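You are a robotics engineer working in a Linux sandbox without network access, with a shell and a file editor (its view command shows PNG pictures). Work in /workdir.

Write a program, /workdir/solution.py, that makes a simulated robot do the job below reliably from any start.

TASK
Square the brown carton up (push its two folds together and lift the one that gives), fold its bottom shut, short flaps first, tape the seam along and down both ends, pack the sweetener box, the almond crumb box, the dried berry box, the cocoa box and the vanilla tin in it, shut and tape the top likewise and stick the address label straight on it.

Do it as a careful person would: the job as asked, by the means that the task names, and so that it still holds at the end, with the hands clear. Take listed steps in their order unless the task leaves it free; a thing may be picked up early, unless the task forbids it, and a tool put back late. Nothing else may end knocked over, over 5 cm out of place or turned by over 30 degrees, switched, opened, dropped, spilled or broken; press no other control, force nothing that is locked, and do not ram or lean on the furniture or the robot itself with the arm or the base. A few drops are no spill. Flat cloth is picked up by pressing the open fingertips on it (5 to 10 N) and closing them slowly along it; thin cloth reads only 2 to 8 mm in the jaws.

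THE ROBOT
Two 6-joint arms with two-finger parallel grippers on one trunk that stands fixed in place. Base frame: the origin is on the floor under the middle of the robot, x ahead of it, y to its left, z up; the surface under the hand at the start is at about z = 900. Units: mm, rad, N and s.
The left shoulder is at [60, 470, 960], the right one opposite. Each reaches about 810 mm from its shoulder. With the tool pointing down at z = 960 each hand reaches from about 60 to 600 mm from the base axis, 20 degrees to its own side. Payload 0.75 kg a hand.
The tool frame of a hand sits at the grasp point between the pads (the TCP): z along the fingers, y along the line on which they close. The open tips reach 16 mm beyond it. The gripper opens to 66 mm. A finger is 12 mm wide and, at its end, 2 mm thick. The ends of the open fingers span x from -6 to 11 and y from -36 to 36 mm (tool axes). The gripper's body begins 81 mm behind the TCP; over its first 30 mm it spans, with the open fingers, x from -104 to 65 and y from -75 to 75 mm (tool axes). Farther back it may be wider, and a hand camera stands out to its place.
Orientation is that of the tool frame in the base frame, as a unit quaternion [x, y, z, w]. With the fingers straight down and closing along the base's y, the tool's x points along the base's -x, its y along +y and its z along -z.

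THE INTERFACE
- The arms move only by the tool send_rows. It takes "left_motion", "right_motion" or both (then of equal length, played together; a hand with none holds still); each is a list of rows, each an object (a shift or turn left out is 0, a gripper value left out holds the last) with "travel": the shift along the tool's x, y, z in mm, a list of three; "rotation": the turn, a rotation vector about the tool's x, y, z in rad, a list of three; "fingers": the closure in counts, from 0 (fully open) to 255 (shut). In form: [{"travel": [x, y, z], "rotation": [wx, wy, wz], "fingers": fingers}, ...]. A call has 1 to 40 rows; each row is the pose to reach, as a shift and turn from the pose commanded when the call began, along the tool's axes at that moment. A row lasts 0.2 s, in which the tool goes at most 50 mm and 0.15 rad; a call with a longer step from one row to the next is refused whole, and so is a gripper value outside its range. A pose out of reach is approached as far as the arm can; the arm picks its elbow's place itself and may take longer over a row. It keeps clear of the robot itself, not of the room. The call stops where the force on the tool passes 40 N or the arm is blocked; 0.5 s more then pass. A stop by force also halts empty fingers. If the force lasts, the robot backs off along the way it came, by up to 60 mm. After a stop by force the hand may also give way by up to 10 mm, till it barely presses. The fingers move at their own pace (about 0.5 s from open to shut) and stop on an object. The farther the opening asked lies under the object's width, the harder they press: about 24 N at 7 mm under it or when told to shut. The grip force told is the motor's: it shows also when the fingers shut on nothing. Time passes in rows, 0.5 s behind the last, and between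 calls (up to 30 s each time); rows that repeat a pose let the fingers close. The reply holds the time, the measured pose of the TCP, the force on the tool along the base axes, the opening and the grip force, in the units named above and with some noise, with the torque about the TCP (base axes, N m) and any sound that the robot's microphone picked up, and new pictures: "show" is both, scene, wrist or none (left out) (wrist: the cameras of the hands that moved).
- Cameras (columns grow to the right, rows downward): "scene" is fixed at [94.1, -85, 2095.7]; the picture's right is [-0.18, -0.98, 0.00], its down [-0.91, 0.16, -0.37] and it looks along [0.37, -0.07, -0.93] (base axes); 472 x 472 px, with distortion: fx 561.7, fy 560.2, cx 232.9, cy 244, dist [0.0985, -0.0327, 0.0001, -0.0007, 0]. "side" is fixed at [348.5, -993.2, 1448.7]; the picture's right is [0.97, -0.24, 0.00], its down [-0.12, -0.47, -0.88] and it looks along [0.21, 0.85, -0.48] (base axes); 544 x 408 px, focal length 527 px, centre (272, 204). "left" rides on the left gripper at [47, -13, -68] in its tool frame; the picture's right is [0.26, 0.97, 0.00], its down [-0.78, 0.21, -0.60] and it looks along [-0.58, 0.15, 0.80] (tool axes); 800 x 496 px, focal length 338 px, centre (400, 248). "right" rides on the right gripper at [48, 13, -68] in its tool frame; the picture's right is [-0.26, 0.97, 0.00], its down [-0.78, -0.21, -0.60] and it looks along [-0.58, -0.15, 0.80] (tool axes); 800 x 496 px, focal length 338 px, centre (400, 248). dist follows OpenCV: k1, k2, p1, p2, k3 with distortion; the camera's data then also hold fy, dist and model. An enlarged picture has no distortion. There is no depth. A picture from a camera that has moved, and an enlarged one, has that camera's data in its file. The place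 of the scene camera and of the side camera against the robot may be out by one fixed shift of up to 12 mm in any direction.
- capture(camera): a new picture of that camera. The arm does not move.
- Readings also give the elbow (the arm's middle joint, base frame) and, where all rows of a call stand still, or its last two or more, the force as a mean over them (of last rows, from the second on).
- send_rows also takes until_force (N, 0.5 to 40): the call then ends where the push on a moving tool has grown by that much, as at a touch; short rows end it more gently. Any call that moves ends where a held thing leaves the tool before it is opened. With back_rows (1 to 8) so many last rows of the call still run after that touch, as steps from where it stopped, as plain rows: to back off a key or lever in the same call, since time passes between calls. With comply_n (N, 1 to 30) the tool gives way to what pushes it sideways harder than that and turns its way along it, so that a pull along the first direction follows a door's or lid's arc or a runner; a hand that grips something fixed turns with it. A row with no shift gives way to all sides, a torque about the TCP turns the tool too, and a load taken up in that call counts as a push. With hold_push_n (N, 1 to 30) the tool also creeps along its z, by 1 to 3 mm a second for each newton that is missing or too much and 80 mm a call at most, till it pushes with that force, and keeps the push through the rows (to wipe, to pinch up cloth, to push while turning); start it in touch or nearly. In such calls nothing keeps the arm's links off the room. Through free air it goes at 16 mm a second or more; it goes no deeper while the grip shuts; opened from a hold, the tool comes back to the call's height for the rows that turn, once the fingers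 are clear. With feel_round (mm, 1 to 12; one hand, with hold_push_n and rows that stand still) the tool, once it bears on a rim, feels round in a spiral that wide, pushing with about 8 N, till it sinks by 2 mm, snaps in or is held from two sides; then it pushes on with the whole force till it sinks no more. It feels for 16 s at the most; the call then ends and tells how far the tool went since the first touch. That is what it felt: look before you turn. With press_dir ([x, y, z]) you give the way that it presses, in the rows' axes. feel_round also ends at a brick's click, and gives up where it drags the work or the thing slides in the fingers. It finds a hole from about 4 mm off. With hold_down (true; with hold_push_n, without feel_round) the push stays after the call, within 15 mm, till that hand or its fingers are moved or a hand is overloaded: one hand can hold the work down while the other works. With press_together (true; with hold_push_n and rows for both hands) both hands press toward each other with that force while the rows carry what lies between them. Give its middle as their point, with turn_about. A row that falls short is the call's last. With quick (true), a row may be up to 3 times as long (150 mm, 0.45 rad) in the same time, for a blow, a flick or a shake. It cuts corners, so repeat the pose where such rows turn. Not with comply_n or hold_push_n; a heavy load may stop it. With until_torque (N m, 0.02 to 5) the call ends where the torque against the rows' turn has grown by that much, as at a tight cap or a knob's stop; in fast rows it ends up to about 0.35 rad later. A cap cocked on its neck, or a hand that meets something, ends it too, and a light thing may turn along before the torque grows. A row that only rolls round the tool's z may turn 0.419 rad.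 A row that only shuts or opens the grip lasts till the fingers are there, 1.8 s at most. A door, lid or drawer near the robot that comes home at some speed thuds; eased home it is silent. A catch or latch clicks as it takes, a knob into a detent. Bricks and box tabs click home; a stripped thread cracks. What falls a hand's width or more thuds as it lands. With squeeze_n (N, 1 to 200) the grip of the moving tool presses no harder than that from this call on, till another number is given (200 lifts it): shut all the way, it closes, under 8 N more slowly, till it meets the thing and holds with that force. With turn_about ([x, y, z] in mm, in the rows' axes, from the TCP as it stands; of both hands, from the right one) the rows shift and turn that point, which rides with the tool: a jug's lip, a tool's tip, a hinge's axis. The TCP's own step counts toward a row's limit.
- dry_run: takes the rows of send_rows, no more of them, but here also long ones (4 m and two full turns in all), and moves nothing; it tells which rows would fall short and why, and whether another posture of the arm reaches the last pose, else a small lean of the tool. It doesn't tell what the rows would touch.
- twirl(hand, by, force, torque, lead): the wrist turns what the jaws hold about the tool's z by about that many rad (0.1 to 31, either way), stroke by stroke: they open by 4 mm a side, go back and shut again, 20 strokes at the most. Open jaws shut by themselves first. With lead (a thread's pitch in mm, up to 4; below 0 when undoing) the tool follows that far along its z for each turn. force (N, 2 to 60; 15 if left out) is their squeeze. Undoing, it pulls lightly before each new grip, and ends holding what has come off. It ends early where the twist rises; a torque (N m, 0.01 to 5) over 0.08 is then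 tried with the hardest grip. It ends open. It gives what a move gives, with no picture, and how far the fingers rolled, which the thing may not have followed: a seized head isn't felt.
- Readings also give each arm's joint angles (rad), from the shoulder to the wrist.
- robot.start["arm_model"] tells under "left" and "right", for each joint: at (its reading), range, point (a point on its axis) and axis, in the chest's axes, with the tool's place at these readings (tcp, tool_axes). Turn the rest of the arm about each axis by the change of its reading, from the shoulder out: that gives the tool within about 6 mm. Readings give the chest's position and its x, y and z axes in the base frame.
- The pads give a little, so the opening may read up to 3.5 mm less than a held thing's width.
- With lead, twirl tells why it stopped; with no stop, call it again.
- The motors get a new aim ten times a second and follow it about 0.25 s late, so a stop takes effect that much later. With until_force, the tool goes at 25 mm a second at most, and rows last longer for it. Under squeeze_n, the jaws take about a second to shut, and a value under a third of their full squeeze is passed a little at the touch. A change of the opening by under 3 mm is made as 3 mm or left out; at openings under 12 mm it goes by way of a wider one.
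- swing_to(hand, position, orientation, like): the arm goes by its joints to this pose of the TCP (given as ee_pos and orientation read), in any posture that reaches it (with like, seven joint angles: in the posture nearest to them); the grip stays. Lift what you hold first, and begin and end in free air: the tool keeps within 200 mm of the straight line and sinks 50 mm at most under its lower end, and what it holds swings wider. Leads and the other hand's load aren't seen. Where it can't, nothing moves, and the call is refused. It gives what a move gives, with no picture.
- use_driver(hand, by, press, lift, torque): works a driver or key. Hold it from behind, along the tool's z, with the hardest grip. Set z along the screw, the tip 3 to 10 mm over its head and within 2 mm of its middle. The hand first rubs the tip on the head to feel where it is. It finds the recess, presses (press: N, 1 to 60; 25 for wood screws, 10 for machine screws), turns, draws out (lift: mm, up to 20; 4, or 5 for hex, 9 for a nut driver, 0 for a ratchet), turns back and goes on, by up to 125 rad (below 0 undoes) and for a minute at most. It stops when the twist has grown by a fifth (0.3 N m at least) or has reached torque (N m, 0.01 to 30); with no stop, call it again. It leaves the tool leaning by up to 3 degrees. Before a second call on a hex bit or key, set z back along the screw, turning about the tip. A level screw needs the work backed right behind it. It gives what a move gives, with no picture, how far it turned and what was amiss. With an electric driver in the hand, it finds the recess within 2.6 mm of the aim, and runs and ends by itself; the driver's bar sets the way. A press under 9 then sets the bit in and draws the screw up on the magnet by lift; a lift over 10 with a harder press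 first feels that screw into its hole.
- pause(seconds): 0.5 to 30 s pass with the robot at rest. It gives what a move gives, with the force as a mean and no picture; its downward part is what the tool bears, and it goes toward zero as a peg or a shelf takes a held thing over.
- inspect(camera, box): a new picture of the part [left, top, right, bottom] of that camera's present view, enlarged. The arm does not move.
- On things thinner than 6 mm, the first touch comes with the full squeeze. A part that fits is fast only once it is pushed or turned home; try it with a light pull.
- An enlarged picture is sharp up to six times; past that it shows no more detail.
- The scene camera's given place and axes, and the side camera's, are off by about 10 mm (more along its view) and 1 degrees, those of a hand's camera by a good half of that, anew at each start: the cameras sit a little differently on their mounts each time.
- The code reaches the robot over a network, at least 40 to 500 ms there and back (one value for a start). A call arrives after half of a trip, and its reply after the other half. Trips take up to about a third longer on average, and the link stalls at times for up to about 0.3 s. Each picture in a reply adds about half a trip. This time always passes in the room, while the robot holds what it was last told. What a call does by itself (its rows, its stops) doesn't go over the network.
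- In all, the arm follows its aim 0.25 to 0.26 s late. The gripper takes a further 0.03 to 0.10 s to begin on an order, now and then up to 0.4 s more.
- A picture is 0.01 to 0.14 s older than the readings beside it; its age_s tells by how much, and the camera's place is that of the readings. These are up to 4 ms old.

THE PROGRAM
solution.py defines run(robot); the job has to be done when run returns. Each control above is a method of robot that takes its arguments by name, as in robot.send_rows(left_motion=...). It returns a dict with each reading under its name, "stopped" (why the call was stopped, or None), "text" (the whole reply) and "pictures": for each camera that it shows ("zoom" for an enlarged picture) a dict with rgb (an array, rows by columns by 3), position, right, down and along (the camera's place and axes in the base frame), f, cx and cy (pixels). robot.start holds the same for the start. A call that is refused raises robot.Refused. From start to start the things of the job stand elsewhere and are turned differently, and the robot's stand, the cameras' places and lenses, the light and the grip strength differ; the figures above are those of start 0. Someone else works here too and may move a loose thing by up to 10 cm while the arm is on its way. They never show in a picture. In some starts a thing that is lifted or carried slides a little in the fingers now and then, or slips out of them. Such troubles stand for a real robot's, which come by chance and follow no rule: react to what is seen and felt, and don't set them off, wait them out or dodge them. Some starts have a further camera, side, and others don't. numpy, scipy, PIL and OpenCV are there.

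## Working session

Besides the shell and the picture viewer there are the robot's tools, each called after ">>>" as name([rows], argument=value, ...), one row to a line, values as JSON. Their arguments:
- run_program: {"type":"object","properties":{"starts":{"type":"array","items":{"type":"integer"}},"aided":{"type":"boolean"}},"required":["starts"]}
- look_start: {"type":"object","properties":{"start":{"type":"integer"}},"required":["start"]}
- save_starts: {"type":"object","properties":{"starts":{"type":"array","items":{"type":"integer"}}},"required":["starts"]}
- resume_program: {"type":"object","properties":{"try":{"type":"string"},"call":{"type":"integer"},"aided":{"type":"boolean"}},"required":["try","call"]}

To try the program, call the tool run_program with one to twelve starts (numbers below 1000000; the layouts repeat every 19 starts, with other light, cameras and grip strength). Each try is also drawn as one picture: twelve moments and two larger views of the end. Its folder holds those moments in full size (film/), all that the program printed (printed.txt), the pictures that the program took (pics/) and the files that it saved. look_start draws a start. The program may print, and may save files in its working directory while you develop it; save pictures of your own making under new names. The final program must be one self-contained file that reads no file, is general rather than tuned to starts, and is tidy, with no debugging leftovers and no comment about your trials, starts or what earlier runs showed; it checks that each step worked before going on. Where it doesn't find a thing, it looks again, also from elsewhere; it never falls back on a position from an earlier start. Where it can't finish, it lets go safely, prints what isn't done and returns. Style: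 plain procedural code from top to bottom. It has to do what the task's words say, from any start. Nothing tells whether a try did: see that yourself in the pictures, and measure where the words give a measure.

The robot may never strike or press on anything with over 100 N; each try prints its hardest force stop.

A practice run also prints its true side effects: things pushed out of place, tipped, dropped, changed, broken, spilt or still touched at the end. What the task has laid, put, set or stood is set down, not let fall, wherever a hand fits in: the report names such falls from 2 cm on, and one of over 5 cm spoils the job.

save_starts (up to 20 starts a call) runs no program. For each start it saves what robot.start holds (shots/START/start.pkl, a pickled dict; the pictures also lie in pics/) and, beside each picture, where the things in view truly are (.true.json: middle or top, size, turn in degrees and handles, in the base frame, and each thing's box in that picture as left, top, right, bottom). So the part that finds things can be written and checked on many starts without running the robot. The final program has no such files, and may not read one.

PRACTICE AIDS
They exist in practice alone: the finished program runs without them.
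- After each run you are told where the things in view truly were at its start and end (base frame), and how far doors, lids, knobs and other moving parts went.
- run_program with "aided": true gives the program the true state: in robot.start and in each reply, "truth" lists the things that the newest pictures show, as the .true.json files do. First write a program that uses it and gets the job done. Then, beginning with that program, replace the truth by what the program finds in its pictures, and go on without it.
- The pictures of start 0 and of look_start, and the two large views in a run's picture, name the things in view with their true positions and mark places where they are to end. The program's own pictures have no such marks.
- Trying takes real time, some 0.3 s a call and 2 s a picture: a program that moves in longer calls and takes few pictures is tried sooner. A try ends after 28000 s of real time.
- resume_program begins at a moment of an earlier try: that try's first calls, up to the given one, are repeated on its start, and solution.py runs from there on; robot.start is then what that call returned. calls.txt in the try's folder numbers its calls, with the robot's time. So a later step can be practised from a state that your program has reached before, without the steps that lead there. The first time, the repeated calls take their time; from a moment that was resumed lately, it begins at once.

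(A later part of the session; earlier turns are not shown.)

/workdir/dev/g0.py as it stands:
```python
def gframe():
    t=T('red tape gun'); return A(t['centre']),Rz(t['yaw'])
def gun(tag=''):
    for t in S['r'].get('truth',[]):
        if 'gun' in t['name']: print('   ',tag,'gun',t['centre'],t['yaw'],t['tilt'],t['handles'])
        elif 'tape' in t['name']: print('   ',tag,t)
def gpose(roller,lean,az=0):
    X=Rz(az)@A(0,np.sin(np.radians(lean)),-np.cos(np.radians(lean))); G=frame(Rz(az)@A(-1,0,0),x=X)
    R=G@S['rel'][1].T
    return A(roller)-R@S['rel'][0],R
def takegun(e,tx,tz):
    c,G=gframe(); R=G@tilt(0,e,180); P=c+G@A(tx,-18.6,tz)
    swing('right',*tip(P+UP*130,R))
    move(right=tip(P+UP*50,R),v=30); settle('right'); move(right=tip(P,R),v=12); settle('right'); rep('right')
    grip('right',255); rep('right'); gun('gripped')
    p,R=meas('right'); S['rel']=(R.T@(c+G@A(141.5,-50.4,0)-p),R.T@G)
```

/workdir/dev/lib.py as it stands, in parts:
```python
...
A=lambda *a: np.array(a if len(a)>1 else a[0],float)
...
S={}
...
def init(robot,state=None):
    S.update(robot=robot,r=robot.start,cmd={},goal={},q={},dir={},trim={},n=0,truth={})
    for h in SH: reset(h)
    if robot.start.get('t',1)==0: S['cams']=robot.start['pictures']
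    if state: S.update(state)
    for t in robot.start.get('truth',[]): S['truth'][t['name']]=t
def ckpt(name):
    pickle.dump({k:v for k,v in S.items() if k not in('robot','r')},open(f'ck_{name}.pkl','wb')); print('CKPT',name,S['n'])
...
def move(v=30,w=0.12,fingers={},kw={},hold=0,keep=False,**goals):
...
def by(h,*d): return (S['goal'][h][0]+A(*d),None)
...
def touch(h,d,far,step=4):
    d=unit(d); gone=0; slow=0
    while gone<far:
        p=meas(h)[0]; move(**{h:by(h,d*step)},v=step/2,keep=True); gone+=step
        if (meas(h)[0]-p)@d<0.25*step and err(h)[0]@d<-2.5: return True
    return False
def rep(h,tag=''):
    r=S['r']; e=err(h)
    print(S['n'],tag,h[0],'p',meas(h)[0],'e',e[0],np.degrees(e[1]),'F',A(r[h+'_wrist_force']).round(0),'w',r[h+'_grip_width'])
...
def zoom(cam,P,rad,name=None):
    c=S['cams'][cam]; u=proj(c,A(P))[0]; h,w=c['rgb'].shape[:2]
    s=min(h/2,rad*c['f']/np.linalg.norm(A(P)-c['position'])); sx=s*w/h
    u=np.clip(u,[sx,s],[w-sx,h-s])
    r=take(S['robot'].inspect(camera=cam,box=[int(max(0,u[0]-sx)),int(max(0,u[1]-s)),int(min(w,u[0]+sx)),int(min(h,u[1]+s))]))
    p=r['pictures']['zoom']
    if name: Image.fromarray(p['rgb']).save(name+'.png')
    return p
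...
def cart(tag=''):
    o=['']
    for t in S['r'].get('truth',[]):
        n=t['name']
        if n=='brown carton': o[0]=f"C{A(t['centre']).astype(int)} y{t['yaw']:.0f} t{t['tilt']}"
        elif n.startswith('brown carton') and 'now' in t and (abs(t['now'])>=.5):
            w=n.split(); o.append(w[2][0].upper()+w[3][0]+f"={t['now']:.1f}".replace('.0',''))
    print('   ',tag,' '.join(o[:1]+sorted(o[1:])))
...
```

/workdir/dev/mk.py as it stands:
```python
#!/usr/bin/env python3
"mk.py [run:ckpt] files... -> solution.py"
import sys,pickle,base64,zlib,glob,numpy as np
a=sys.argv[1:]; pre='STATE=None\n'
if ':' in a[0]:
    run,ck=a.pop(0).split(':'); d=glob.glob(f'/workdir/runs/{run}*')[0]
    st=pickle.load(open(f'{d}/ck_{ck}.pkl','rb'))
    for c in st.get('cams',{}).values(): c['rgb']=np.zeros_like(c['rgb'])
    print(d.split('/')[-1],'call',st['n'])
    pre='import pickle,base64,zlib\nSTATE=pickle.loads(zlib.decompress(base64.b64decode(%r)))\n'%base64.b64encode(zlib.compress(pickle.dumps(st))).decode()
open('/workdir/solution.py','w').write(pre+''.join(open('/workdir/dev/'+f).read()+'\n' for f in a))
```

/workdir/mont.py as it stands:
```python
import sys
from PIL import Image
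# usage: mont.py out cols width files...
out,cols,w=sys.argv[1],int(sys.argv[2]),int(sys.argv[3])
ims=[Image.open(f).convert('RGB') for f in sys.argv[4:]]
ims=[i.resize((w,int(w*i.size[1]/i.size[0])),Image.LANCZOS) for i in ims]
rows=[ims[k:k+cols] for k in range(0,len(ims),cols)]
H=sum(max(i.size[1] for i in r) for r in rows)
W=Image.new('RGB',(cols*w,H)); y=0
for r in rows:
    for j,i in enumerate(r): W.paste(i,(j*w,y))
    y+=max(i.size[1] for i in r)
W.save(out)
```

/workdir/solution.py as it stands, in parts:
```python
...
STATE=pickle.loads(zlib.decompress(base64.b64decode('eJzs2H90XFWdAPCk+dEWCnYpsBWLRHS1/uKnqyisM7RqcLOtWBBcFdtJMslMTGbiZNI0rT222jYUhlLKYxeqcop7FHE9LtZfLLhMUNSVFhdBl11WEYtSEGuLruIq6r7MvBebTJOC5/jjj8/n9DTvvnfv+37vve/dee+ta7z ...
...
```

>>> resume_program(try="026_start16", call=15, aided=true)

```text
start 16: the program ran to its end; ended at 80 s after 35 calls; force stops 0; side effects: parcel left bottom is still touched; parcel gun is still touched; picture: runs/027_start16/film.png
truly, at the start (base frame, mm): brown carton middle [475.0, -195.0, 902.0], turned -90.0 degrees; sweetener box middle [560.0, 120.0, 932.0], turned -90.0 degrees; brown carton inside top [432.0, -195.0, 976.0], turned -90.0 degrees; almond crumb box middle [560.0, 40.0, 932.0], turned -90.0 degrees; dried berry box middle [385.0, 175.0, 931.0], turned -90.0 degrees; cocoa box middle [385.0, 265.0, 931.0], turned -90.0 degrees; vanilla tin middle [400.0, 80.0, 934.0], turned -90.0 degrees; address label middle [521.0, 250.0, 989.0], turned -90.0 degrees; brown carton left bottom flap middle [393.0, -162.0, 908.0], turned to 0.0 degrees (shut 90.0, open 0.0); brown carton front bottom flap middle [389.0, -195.0, 902.0], turned to 0.0 degrees (shut 90.0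, open 0.0); brown carton left wall middle [475.0, -162.0, 908.0], turned to 2.0 degrees (shut 90.0, open 0.0); brown carton back bottom flap middle [389.0, -340.0, 911.0], turned to 0.0 degrees (shut 90.0, open 0.0); brown carton left top flap middle [556.0, -162.0, 908.0], turned to 0.0 degrees (shut 90.0, open 0.0); brown carton right bottom flap middle [393.0, -373.0, 904.0], turned to -0.0 degrees (shut 90.0, open 0.0); brown carton front top flap middle [560.0, -195.0, 902.0], turned to 0.0 degrees (shut 90.0, open 0.0); brown carton back wall middle [475.0, -340.0, 911.0], turned to 178.0 degrees (shut 90.0, open 0.0)
truly, at the end (base frame, mm): sweetener box middle [560.0, 120.0, 932.0], turned -90.0 degrees; brown carton inside top [434.0, -197.0, 976.0], turned -90.0 degrees; almond crumb box middle [560.0, 40.0, 932.0], turned -90.0 degrees; dried berry box middle [385.0, 175.0, 931.0], turned -90.0 degrees; cocoa box middle [385.0, 265.0, 931.0], turned -90.0 degrees; vanilla tin middle [400.0, 80.0, 934.0], turned -90.0 degrees; address label middle [521.0, 250.0, 989.0], turned -90.0 degrees; brown carton left bottom flap middle [395.0, -164.0, 908.0], turned to 0.3 degrees (shut 90.0, open 0.0); red tape gun middle [471.0, -363.0, 1019.0], turned 97.0 degrees; brown carton front bottom flap middle [391.0, -197.0, 902.0], turned to 0.0 degrees (shut 90.0, open 0.0); brown carton left wall middle [476.0, -165.0, 908.0], turned to 2.0 degrees (shut 90.0, open 0.0); brown carton back wall middle [476.0, -342.0, 911.0], turned to 178.0 degrees (shut 90.0, open 0.0); brown carton right wall middle [475.0, -375.0, 904.0], turned to 2.0 degrees (shut 90.0, open 0.0); brown carton left top flap middle [557.0, -165.0, 908.0], turned to 0.0 degrees (shut 90.0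, open 0.0); brown carton back top flap middle [561.0, -342.0, 911.0], turned to 0.0 degrees (shut 90.0, open 0.0); brown carton right top flap middle [557.0, -375.0, 904.0], turned to -0.0 degrees (shut 90.0, open 0.0)
truly, parts that move: brown carton left bottom flap turns from 90 (shut) to 0 (open) degrees: 0 at the start, 0 to 0.4 on the way, 0.3 at the end; brown carton front bottom flap turns from 90 (shut) to 0 (open) degrees: 0 at the start, 0 to 0 on the way, 0 at the end; brown carton left wall turns from 90 (shut) to 0 (open) degrees: 2 at the start, 2 to 2 on the way, 2 at the end; brown carton back bottom flap turns from 90 (shut) to 0 (open) degrees: 0 at the start, 0 to 0 on the way, 0 at the end; brown carton left top flap turns from 90 (shut) to 0 (open) degrees: 0 at the start, 0 to 0 on the way, 0 at the end; brown carton right bottom flap turns from 90 (shut) to 0 (open) degrees: -0 at the start, -0 to -0 on the way, -0 at the end; brown carton front top flap turns from 90 (shut) to 0 (open) degrees: 0 at the start, 0 to 0 on the way, 0 at the end; brown carton back wall turns from 90 (shut) to 0 (open) degrees: 178 at the start, 178 to 178 on the way, 178 at the end
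    turned gun [474.0, -510.0, 1105.0] 95.0 90 [[477.0, -544.0, 1194.0]]
     gun [473.0, -510.0, 1106.0] 95.0 90 [[476.0, -544.0, 1195.0]]
41  r p [ 482.9 -519.6 1055.7] e [ 0.2  3.1 10.2] [ 1.7 -0.8 -1.2] F [ 2. -1.  8.] w 22.3
42  r p [ 483.2 -519.6 1052.6] e [ 0.5  3.1 10.1] [ 1.8 -0.7 -1.4] F [ 1. -1.  8.] w 22.5
CKPT down 42
     gun [477.0, -505.0, 1006.0] 94.0 90 [[479.0, -548.0, 1091.0]]
44  r p [ 483.5 -488.3 1052. ] e [ 0.8 -0.6  9.5] [ 1.5 -0.9 -1.3] F [ 6. -5.  4.] w 22.7
     C[ 476 -197  902] y-90 t0 Lw=2 Rw=2
     gun [477.0, -473.0, 1005.0] 94.0 90 [[480.0, -517.0, 1090.0]]
45  r p [ 483.1 -452.7 1052.6] e [ 0.4 -0.  10.1] [ 1.4 -0.8 -1.3] F [ 6. -4.  4.] w 22.5
     C[ 476 -197  902] y-90 t0 Bw=178 Lw=2 Rw=2
     gun [476.0, -438.0, 1006.0] 94.0 90 [[479.0, -482.0, 1090.0]]
46  r p [ 482.1 -416.8 1052.7] e [-0.6  0.9 10.2] [ 1.4 -0.8 -1.3] F [ 6. -3.  3.] w 22.7
     C[ 476 -197  902] y-90 t0 Bw=178 Lw=2 Rw=2
     gun [475.0, -403.0, 1005.0] 94.0 90 [[478.0, -446.0, 1090.0]]
47  r p [ 482.1 -382.6 1052.8] e [-0.6  0.1 10.3] [ 1.4 -0.8 -1.4] F [ 5. -2.  4.] w 22.7
     C[ 476 -197  902] y-90 t0 Bw=178 Lw=2 Rw=2
     gun [475.0, -368.0, 1005.0] 94.0 90 [[478.0, -412.0, 1089.0]]
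CKPT laid 48
49  r p [ 480.1 -373.  1068. ] e [-2.6 -0.3 -4.5] [-0.2  0.7  0.2] F [ 2. -1. -9.] w 22.1
     C[ 476 -197  902] y-90 t0 Bw=178 Lw=2 Rw=2
     gun [471.0, -363.0, 1018.0] 97.0 89 [[476.0, -399.0, 1106.0]]
3.70 times; it has an f, cx and cy of its own
```

```bash
cd /workdir && python3 mont.py pics/m.png 2 700 runs/027_start16/s?.png
```

```text
(no output)
```

View /workdir/pics/m.png

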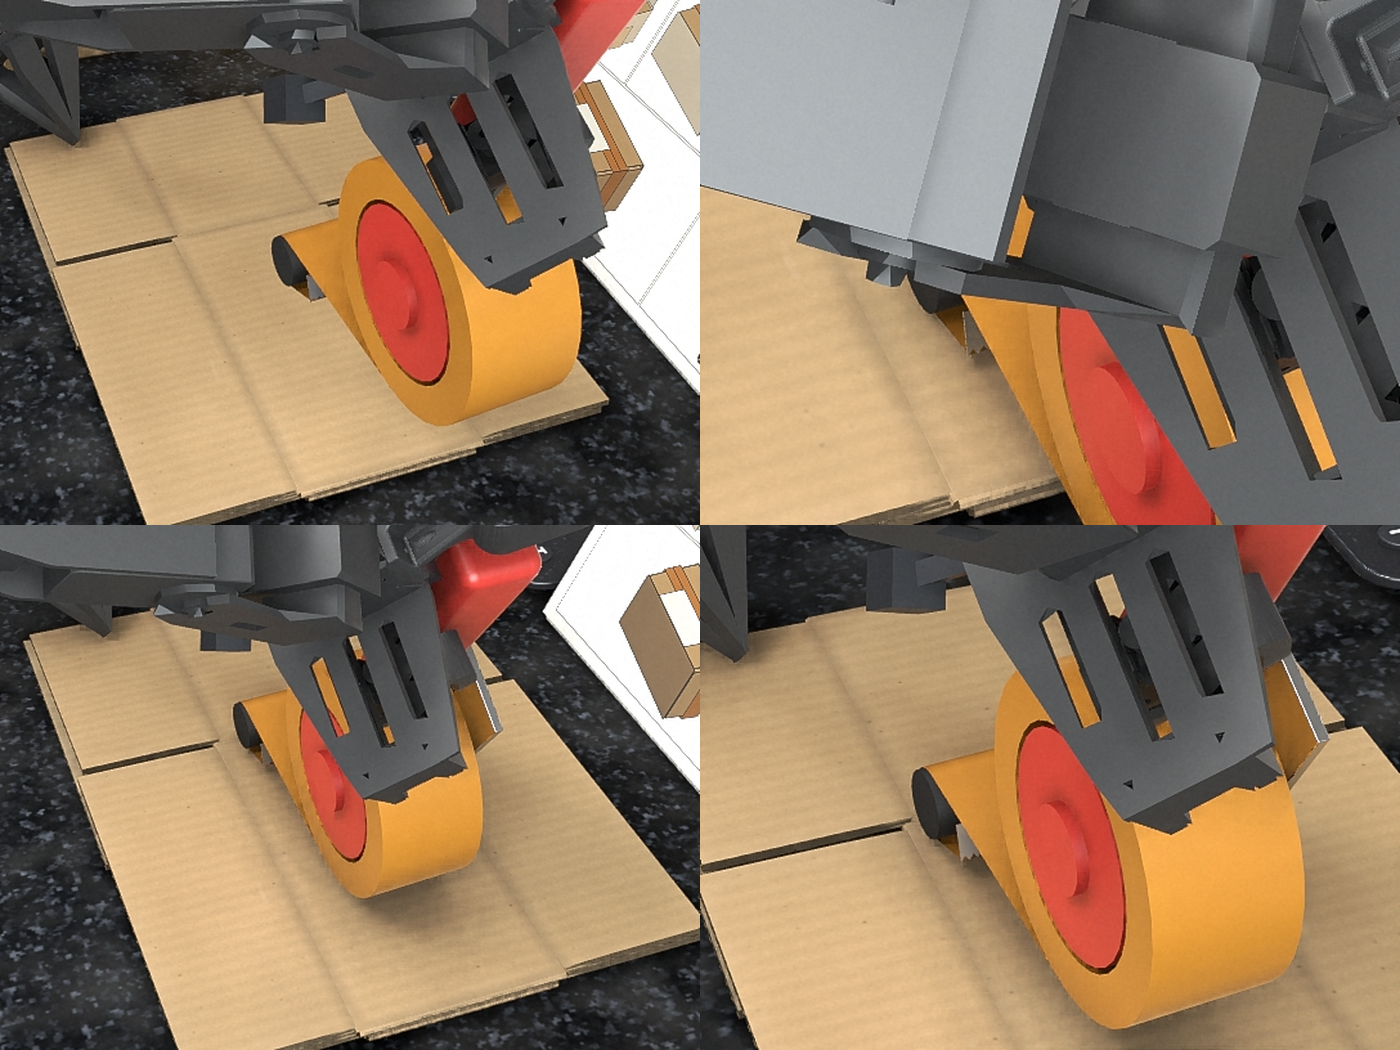

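```bash
cd /workdir/dev && cat > e10.py <<'E'
def run(robot):
    init(robot,STATE)
    move(right=gpose(A(475,-250,935),-15),v=6,w=.05); rep('right'); cart()
    zoom('side',A(475,-320,930),130,'s0'); gun()
    move(right=gpose(A(475,-230,1000),-15),v=6,w=.05); rep('right'); cart()
    zoom('side',A(475,-320,950),130,'s1'); gun()
    print(S['r']['text'][-900:])
E
./mk.py 027:laid lib.py g0.py e10.py
```

```text
027_start16 call 48
```

>>> resume_program(try="027_start16", call=48, aided=true)

```text
start 16: the program ran to its end; ended at 89 s after 4 calls; force stops 0; side effects: parcel left bottom is still touched; parcel gun is still touched; picture: runs/028_start16/film.png
truly, at the start (base frame, mm): brown carton middle [475.0, -195.0, 902.0], turned -90.0 degrees; sweetener box middle [560.0, 120.0, 932.0], turned -90.0 degrees; brown carton inside top [432.0, -195.0, 976.0], turned -90.0 degrees; almond crumb box middle [560.0, 40.0, 932.0], turned -90.0 degrees; dried berry box middle [385.0, 175.0, 931.0], turned -90.0 degrees; cocoa box middle [385.0, 265.0, 931.0], turned -90.0 degrees; vanilla tin middle [400.0, 80.0, 934.0], turned -90.0 degrees; address label middle [521.0, 250.0, 989.0], turned -90.0 degrees; brown carton left bottom flap middle [393.0, -162.0, 908.0], turned to 0.0 degrees (shut 90.0, open 0.0); brown carton front bottom flap middle [389.0, -195.0, 902.0], turned to 0.0 degrees (shut 90.0, open 0.0); brown carton left wall middle [475.0, -162.0, 908.0], turned to 2.0 degrees (shut 90.0, open 0.0); brown carton back bottom flap middle [389.0, -340.0, 911.0], turned to 0.0 degrees (shut 90.0, open 0.0); brown carton left top flap middle [556.0, -162.0, 908.0], turned to 0.0 degrees (shut 90.0, open 0.0); brown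 carton right bottom flap middle [393.0, -373.0, 904.0], turned to -0.0 degrees (shut 90.0, open 0.0); brown carton front top flap middle [560.0, -195.0, 902.0], turned to 0.0 degrees (shut 90.0, open 0.0); brown carton back wall middle [475.0, -340.0, 911.0], turned to 178.0 degrees (shut 90.0, open 0.0)
truly, at the end (base frame, mm): sweetener box middle [560.0, 120.0, 932.0], turned -90.0 degrees; brown carton inside top [433.0, -197.0, 976.0], turned -90.0 degrees; almond crumb box middle [560.0, 40.0, 932.0], turned -90.0 degrees; dried berry box middle [385.0, 175.0, 931.0], turned -90.0 degrees; cocoa box middle [385.0, 265.0, 931.0], turned -90.0 degrees; vanilla tin middle [400.0, 80.0, 934.0], turned -90.0 degrees; address label middle [521.0, 250.0, 989.0], turned -90.0 degrees; brown carton left bottom flap middle [394.0, -164.0, 908.0], turned to 0.3 degrees (shut 90.0, open 0.0); red tape gun middle [480.0, -241.0, 1142.0], turned -96.0 degrees; brown carton front bottom flap middle [390.0, -197.0, 902.0], turned to 0.0 degrees (shut 90.0, open 0.0); brown carton left wall middle [476.0, -164.0, 908.0], turned to 2.0 degrees (shut 90.0, open 0.0); brown carton left top flap middle [557.0, -165.0, 908.0], turned to 0.0 degrees (shut 90.0, open 0.0); brown carton front top flap middle [561.0, -197.0, 902.0], turned to 0.0 degrees (shut 90.0, open 0.0); brown carton back bottom flap middle [390.0, -342.0, 911.0], turned to 0.0 degrees (shut 90.0, open 0.0); brown carton back wall middle [475.0, -342.0, 911.0], turned to 178.0 degrees (shut 90.0, open 0.0); kitchen scale tare button middle [664.0, -135.0, 919.0], slid to -0.0 (shut 0.0, open 2.0)
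truly, parts that move: brown carton left bottom flap turns from 90 (shut) to 0 (open) degrees: 0 at the start, 0 to 0.4 on the way, 0.3 at the end; brown carton front bottom flap turns from 90 (shut) to 0 (open) degrees: 0 at the start, 0 to 0 on the way, 0 at the end; brown carton left wall turns from 90 (shut) to 0 (open) degrees: 2 at the start, 2 to 2 on the way, 2 at the end; brown carton back bottom flap turns from 90 (shut) to 0 (open) degrees: 0 at the start, 0 to 0 on the way, 0 at the end; brown carton left top flap turns from 90 (shut) to 0 (open) degrees: 0 at the start, 0 to 0 on the way, 0 at the end; brown carton right bottom flap turns from 90 (shut) to 0 (open) degrees: -0 at the start, -0 to -0 on the way, -0 at the end; brown carton front top flap turns from 90 (shut) to 0 (open) degrees: 0 at the start, 0 to 0 on the way, 0 at the end; brown carton back wall turns from 90 (shut) to 0 (open) degrees: 178 at the start, 178 to 178 on the way, 178 at the end
49  r p [ 481.5 -228.2 1125.1] e [-1.2  0.7 -4.5] [ 0.   0.6 -0.4] F [ -8.  -8. -10.] w 22.3
      Bw=178 Lw=2
     gun [479.0, -261.0, 1076.0] -98.0 88 [[481.0, -227.0, 1165.0]]
51  r p [ 481.2 -209.1 1190.7] e [-1.5 -0.2 -3.9] [-0.2  0.4 -0.3] F [-10. -10. -14.] w 22.3
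      Bw=178 Lw=2
     gun [480.0, -241.0, 1142.0] -96.0 88 [[481.0, -207.0, 1231.0]]
2.39 times; it has an f, cx and cy of its own
```

```bash
cd /workdir && python3 mont.py pics/m.png 2 700 runs/028_start16/s?.png
```

```text
(no output)
```

View /workdir/pics/m.png

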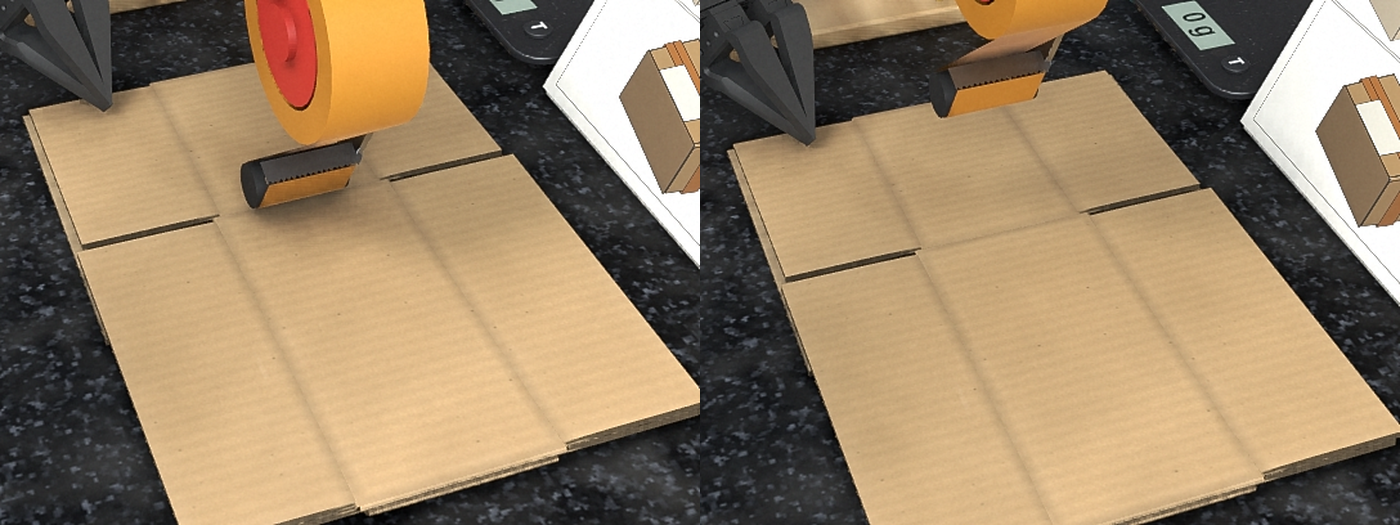

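```bash
cd /workdir/dev && cat > e10.py <<'E'
def run(robot):
    init(robot,STATE)
    move(right=by('right',0,0,30))
    move(right=gpose(A(475,-400,960),-35),v=20,w=.1); rep('right'); cart()
    move(right=gpose(A(475,-400,935),-35),v=10); touch('right',-UP,50); rep('right')
    move(right=by('right',0,0,-4),keep=True); rep('right'); ckpt('down')
    zoom('side',A(475,-400,930),70,'s0'); gun()
    for k in range(3):
        move(right=by('right',0,35,0),v=7,keep=True); rep('right'); cart()
    print(S['r']['text'][:300])
    zoom('side',A(475,-340,930),110,'s1'); gun(); ckpt('laid')
    move(right=by('right',0,20,50),v=5,keep=True); rep('right'); cart()
    zoom('side',A(475,-320,950),130,'s2'); gun()
E
./mk.py 027:laid lib.py g0.py e10.py
```

```text
027_start16 call 48
```

>>> resume_program(try="027_start16", call=48, aided=true)

```text
start 16: the program ran to its end; ended at 113 s after 24 calls; force stops 0; side effects: parcel left bottom is still touched; parcel gun is still touched; picture: runs/029_start16/film.png
truly, at the start (base frame, mm): brown carton middle [475.0, -195.0, 902.0], turned -90.0 degrees; sweetener box middle [560.0, 120.0, 932.0], turned -90.0 degrees; brown carton inside top [432.0, -195.0, 976.0], turned -90.0 degrees; almond crumb box middle [560.0, 40.0, 932.0], turned -90.0 degrees; dried berry box middle [385.0, 175.0, 931.0], turned -90.0 degrees; cocoa box middle [385.0, 265.0, 931.0], turned -90.0 degrees; vanilla tin middle [400.0, 80.0, 934.0], turned -90.0 degrees; address label middle [521.0, 250.0, 989.0], turned -90.0 degrees; brown carton left bottom flap middle [393.0, -162.0, 908.0], turned to 0.0 degrees (shut 90.0, open 0.0); brown carton front bottom flap middle [389.0, -195.0, 902.0], turned to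 0.0 degrees (shut 90.0, open 0.0); brown carton left wall middle [475.0, -162.0, 908.0], turned to 2.0 degrees (shut 90.0, open 0.0); brown carton back bottom flap middle [389.0, -340.0, 911.0], turned to 0.0 degrees (shut 90.0, open 0.0); brown carton left top flap middle [556.0, -162.0, 908.0], turned to 0.0 degrees (shut 90.0, open 0.0); brown carton right bottom flap middle [393.0, -373.0, 904.0], turned to -0.0 degrees (shut 90.0, open 0.0); brown carton front top flap middle [560.0, -195.0, 902.0], turned to 0.0 degrees (shut 90.0, open 0.0); brown carton back wall middle [475.0, -340.0, 911.0], turned to 178.0 degrees (shut 90.0, open 0.0)
truly, at the end (base frame, mm): brown carton middle [476.0, -197.0, 902.0], turned -90.0 degrees; sweetener box middle [560.0, 120.0, 932.0], turned -90.0 degrees; brown carton inside top [433.0, -197.0, 976.0], turned -90.0 degrees; almond crumb box middle [560.0, 40.0, 932.0], turned -90.0 degrees; dried berry box middle [385.0, 175.0, 931.0], turned -90.0 degrees; cocoa box middle [385.0, 265.0, 931.0], turned -90.0 degrees; vanilla tin middle [400.0, 80.0, 934.0], turned -90.0 degrees; address label middle [521.0, 250.0, 989.0], turned -90.0 degrees; brown carton left bottom flap middle [394.0, -164.0, 908.0], turned to 0.3 degrees (shut 90.0, open 0.0); red tape gun middle [471.0, -238.0, 1070.0], turned -104.0 degrees; brown carton front bottom flap middle [391.0, -197.0, 902.0], turned to 0.0 degrees (shut 90.0, open 0.0); brown carton left wall middle [476.0, -164.0, 908.0], turned to 2.0 degrees (shut 90.0, open 0.0); brown carton left top flap middle [557.0, -165.0, 908.0], turned to 0.0 degrees (shut 90.0, open 0.0); brown carton front top flap middle [561.0, -197.0, 902.0], turned to 0.1 degrees (shut 90.0, open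 0.0); brown carton back bottom flap middle [390.0, -342.0, 911.0], turned to 0.0 degrees (shut 90.0, open 0.0); brown carton back wall middle [476.0, -342.0, 911.0], turned to 178.0 degrees (shut 90.0, open 0.0)
truly, parts that move: brown carton left bottom flap turns from 90 (shut) to 0 (open) degrees: 0 at the start, 0 to 0.5 on the way, 0.3 at the end; brown carton front bottom flap turns from 90 (shut) to 0 (open) degrees: 0 at the start, -0.1 to 0 on the way, 0 at the end; brown carton left wall turns from 90 (shut) to 0 (open) degrees: 2 at the start, 2 to 2 on the way, 2 at the end; brown carton back bottom flap turns from 90 (shut) to 0 (open) degrees: 0 at the start, 0 to 0 on the way, 0 at the end; brown carton left top flap turns from 90 (shut) to 0 (open) degrees: 0 at the start, 0 to 0 on the way, 0 at the end; brown carton right bottom flap turns from 90 (shut) to 0 (open) degrees: -0 at the start, -0 to -0 on the way, -0 at the end; brown carton front top flap turns from 90 (shut) to 0 (open) degrees: 0 at the start, 0 to 0.1 on the way, 0.1 at the end; brown carton back wall turns from 90 (shut) to 0 (open) degrees: 178 at the start, 178 to 178 on the way, 178 at the end
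50  r p [ 480.  -312.5 1131.2] e [-2.7  1.1 -4.4] [ 0.4  0.8 -0.2] F [ -8.  -6. -10.] w 22.4
     C[ 476 -197  902] y-90 t0 Bw=178 Lw=2 Rw=2
64  r p [ 486.6 -313.1 1082.7] e [ 3.9  0.5 24.1] [-2.5 -3.2  2.3] F [ 2.  4. 20.] w 23.2
65  r p [ 487.3 -313.2 1081.8] e [ 4.6  0.4 27.2] [-2.8 -3.6  2.4] F [ 3.  4. 21.] w 23.5
CKPT down 65
     gun [488.0, -365.0, 1056.0] -86.0 89 [[482.0, -288.0, 1111.0]]
67  r p [ 490.8 -290.3 1077.4] e [  8.1 -11.7  22.8] [-3.7 -3.1  0.9] F [-3. -6. 10.] w 24.6
     C[ 476 -197  905] y-90 t2 Bw=178 Lb=0.5 Lw=2
68  r p [ 491.2 -255.8 1074.7] e [  8.5 -12.2  20.1] [-3.2 -2.4  0.9] F [-4. -7. 10.] w 26.7
     C[ 476 -197  903] y-90 t1 Bw=178 Lw=2
69  r p [ 489.3 -217.5 1074. ] e [ 6.6 -8.9 19.4] [-3.  -2.2  0.9] F [-4. -8.  8.] w 27.4
     C[ 476 -197  902] y-90 t0 Bw=178 Lw=2
t: 108.2
left_ee_pos: [400.3, -102.8, 921.6]
left_orientation: [0.49, 0.772, -0.215, 0.342]
left_wrist_force: [0.1, -0.3, 8.8]
left_wrist_torque: [-0.05, -0.02, 0.01]
left_grip_width: 0.0
left_finger_force: 22.7
left_joint angles: [1.009, 0.686, 0.0, 1.218, 0.213, 0.419, -0.279]
left_elbow: [185.9, 
     gun [489.0, -272.0, 1054.0] -94.0 74 [[489.0, -190.0, 1101.0]]
CKPT laid 70
71  r p [ 483.  -188.7 1103.5] e [ 0.3 -0.1 -1.1] [ 0.1  0.1 -0.2] F [ -9. -12.  -9.] w 21.8
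     C[ 476 -197  902] y-90 t0 Bw=178 Lw=2
     gun [471.0, -238.0, 1070.0] -104.0 81 [[483.0, -171.0, 1136.0]]
```

```bash
cd /workdir && python3 mont.py pics/m.png 3 600 runs/029_start16/s?.png
```

```text
(no output)
```

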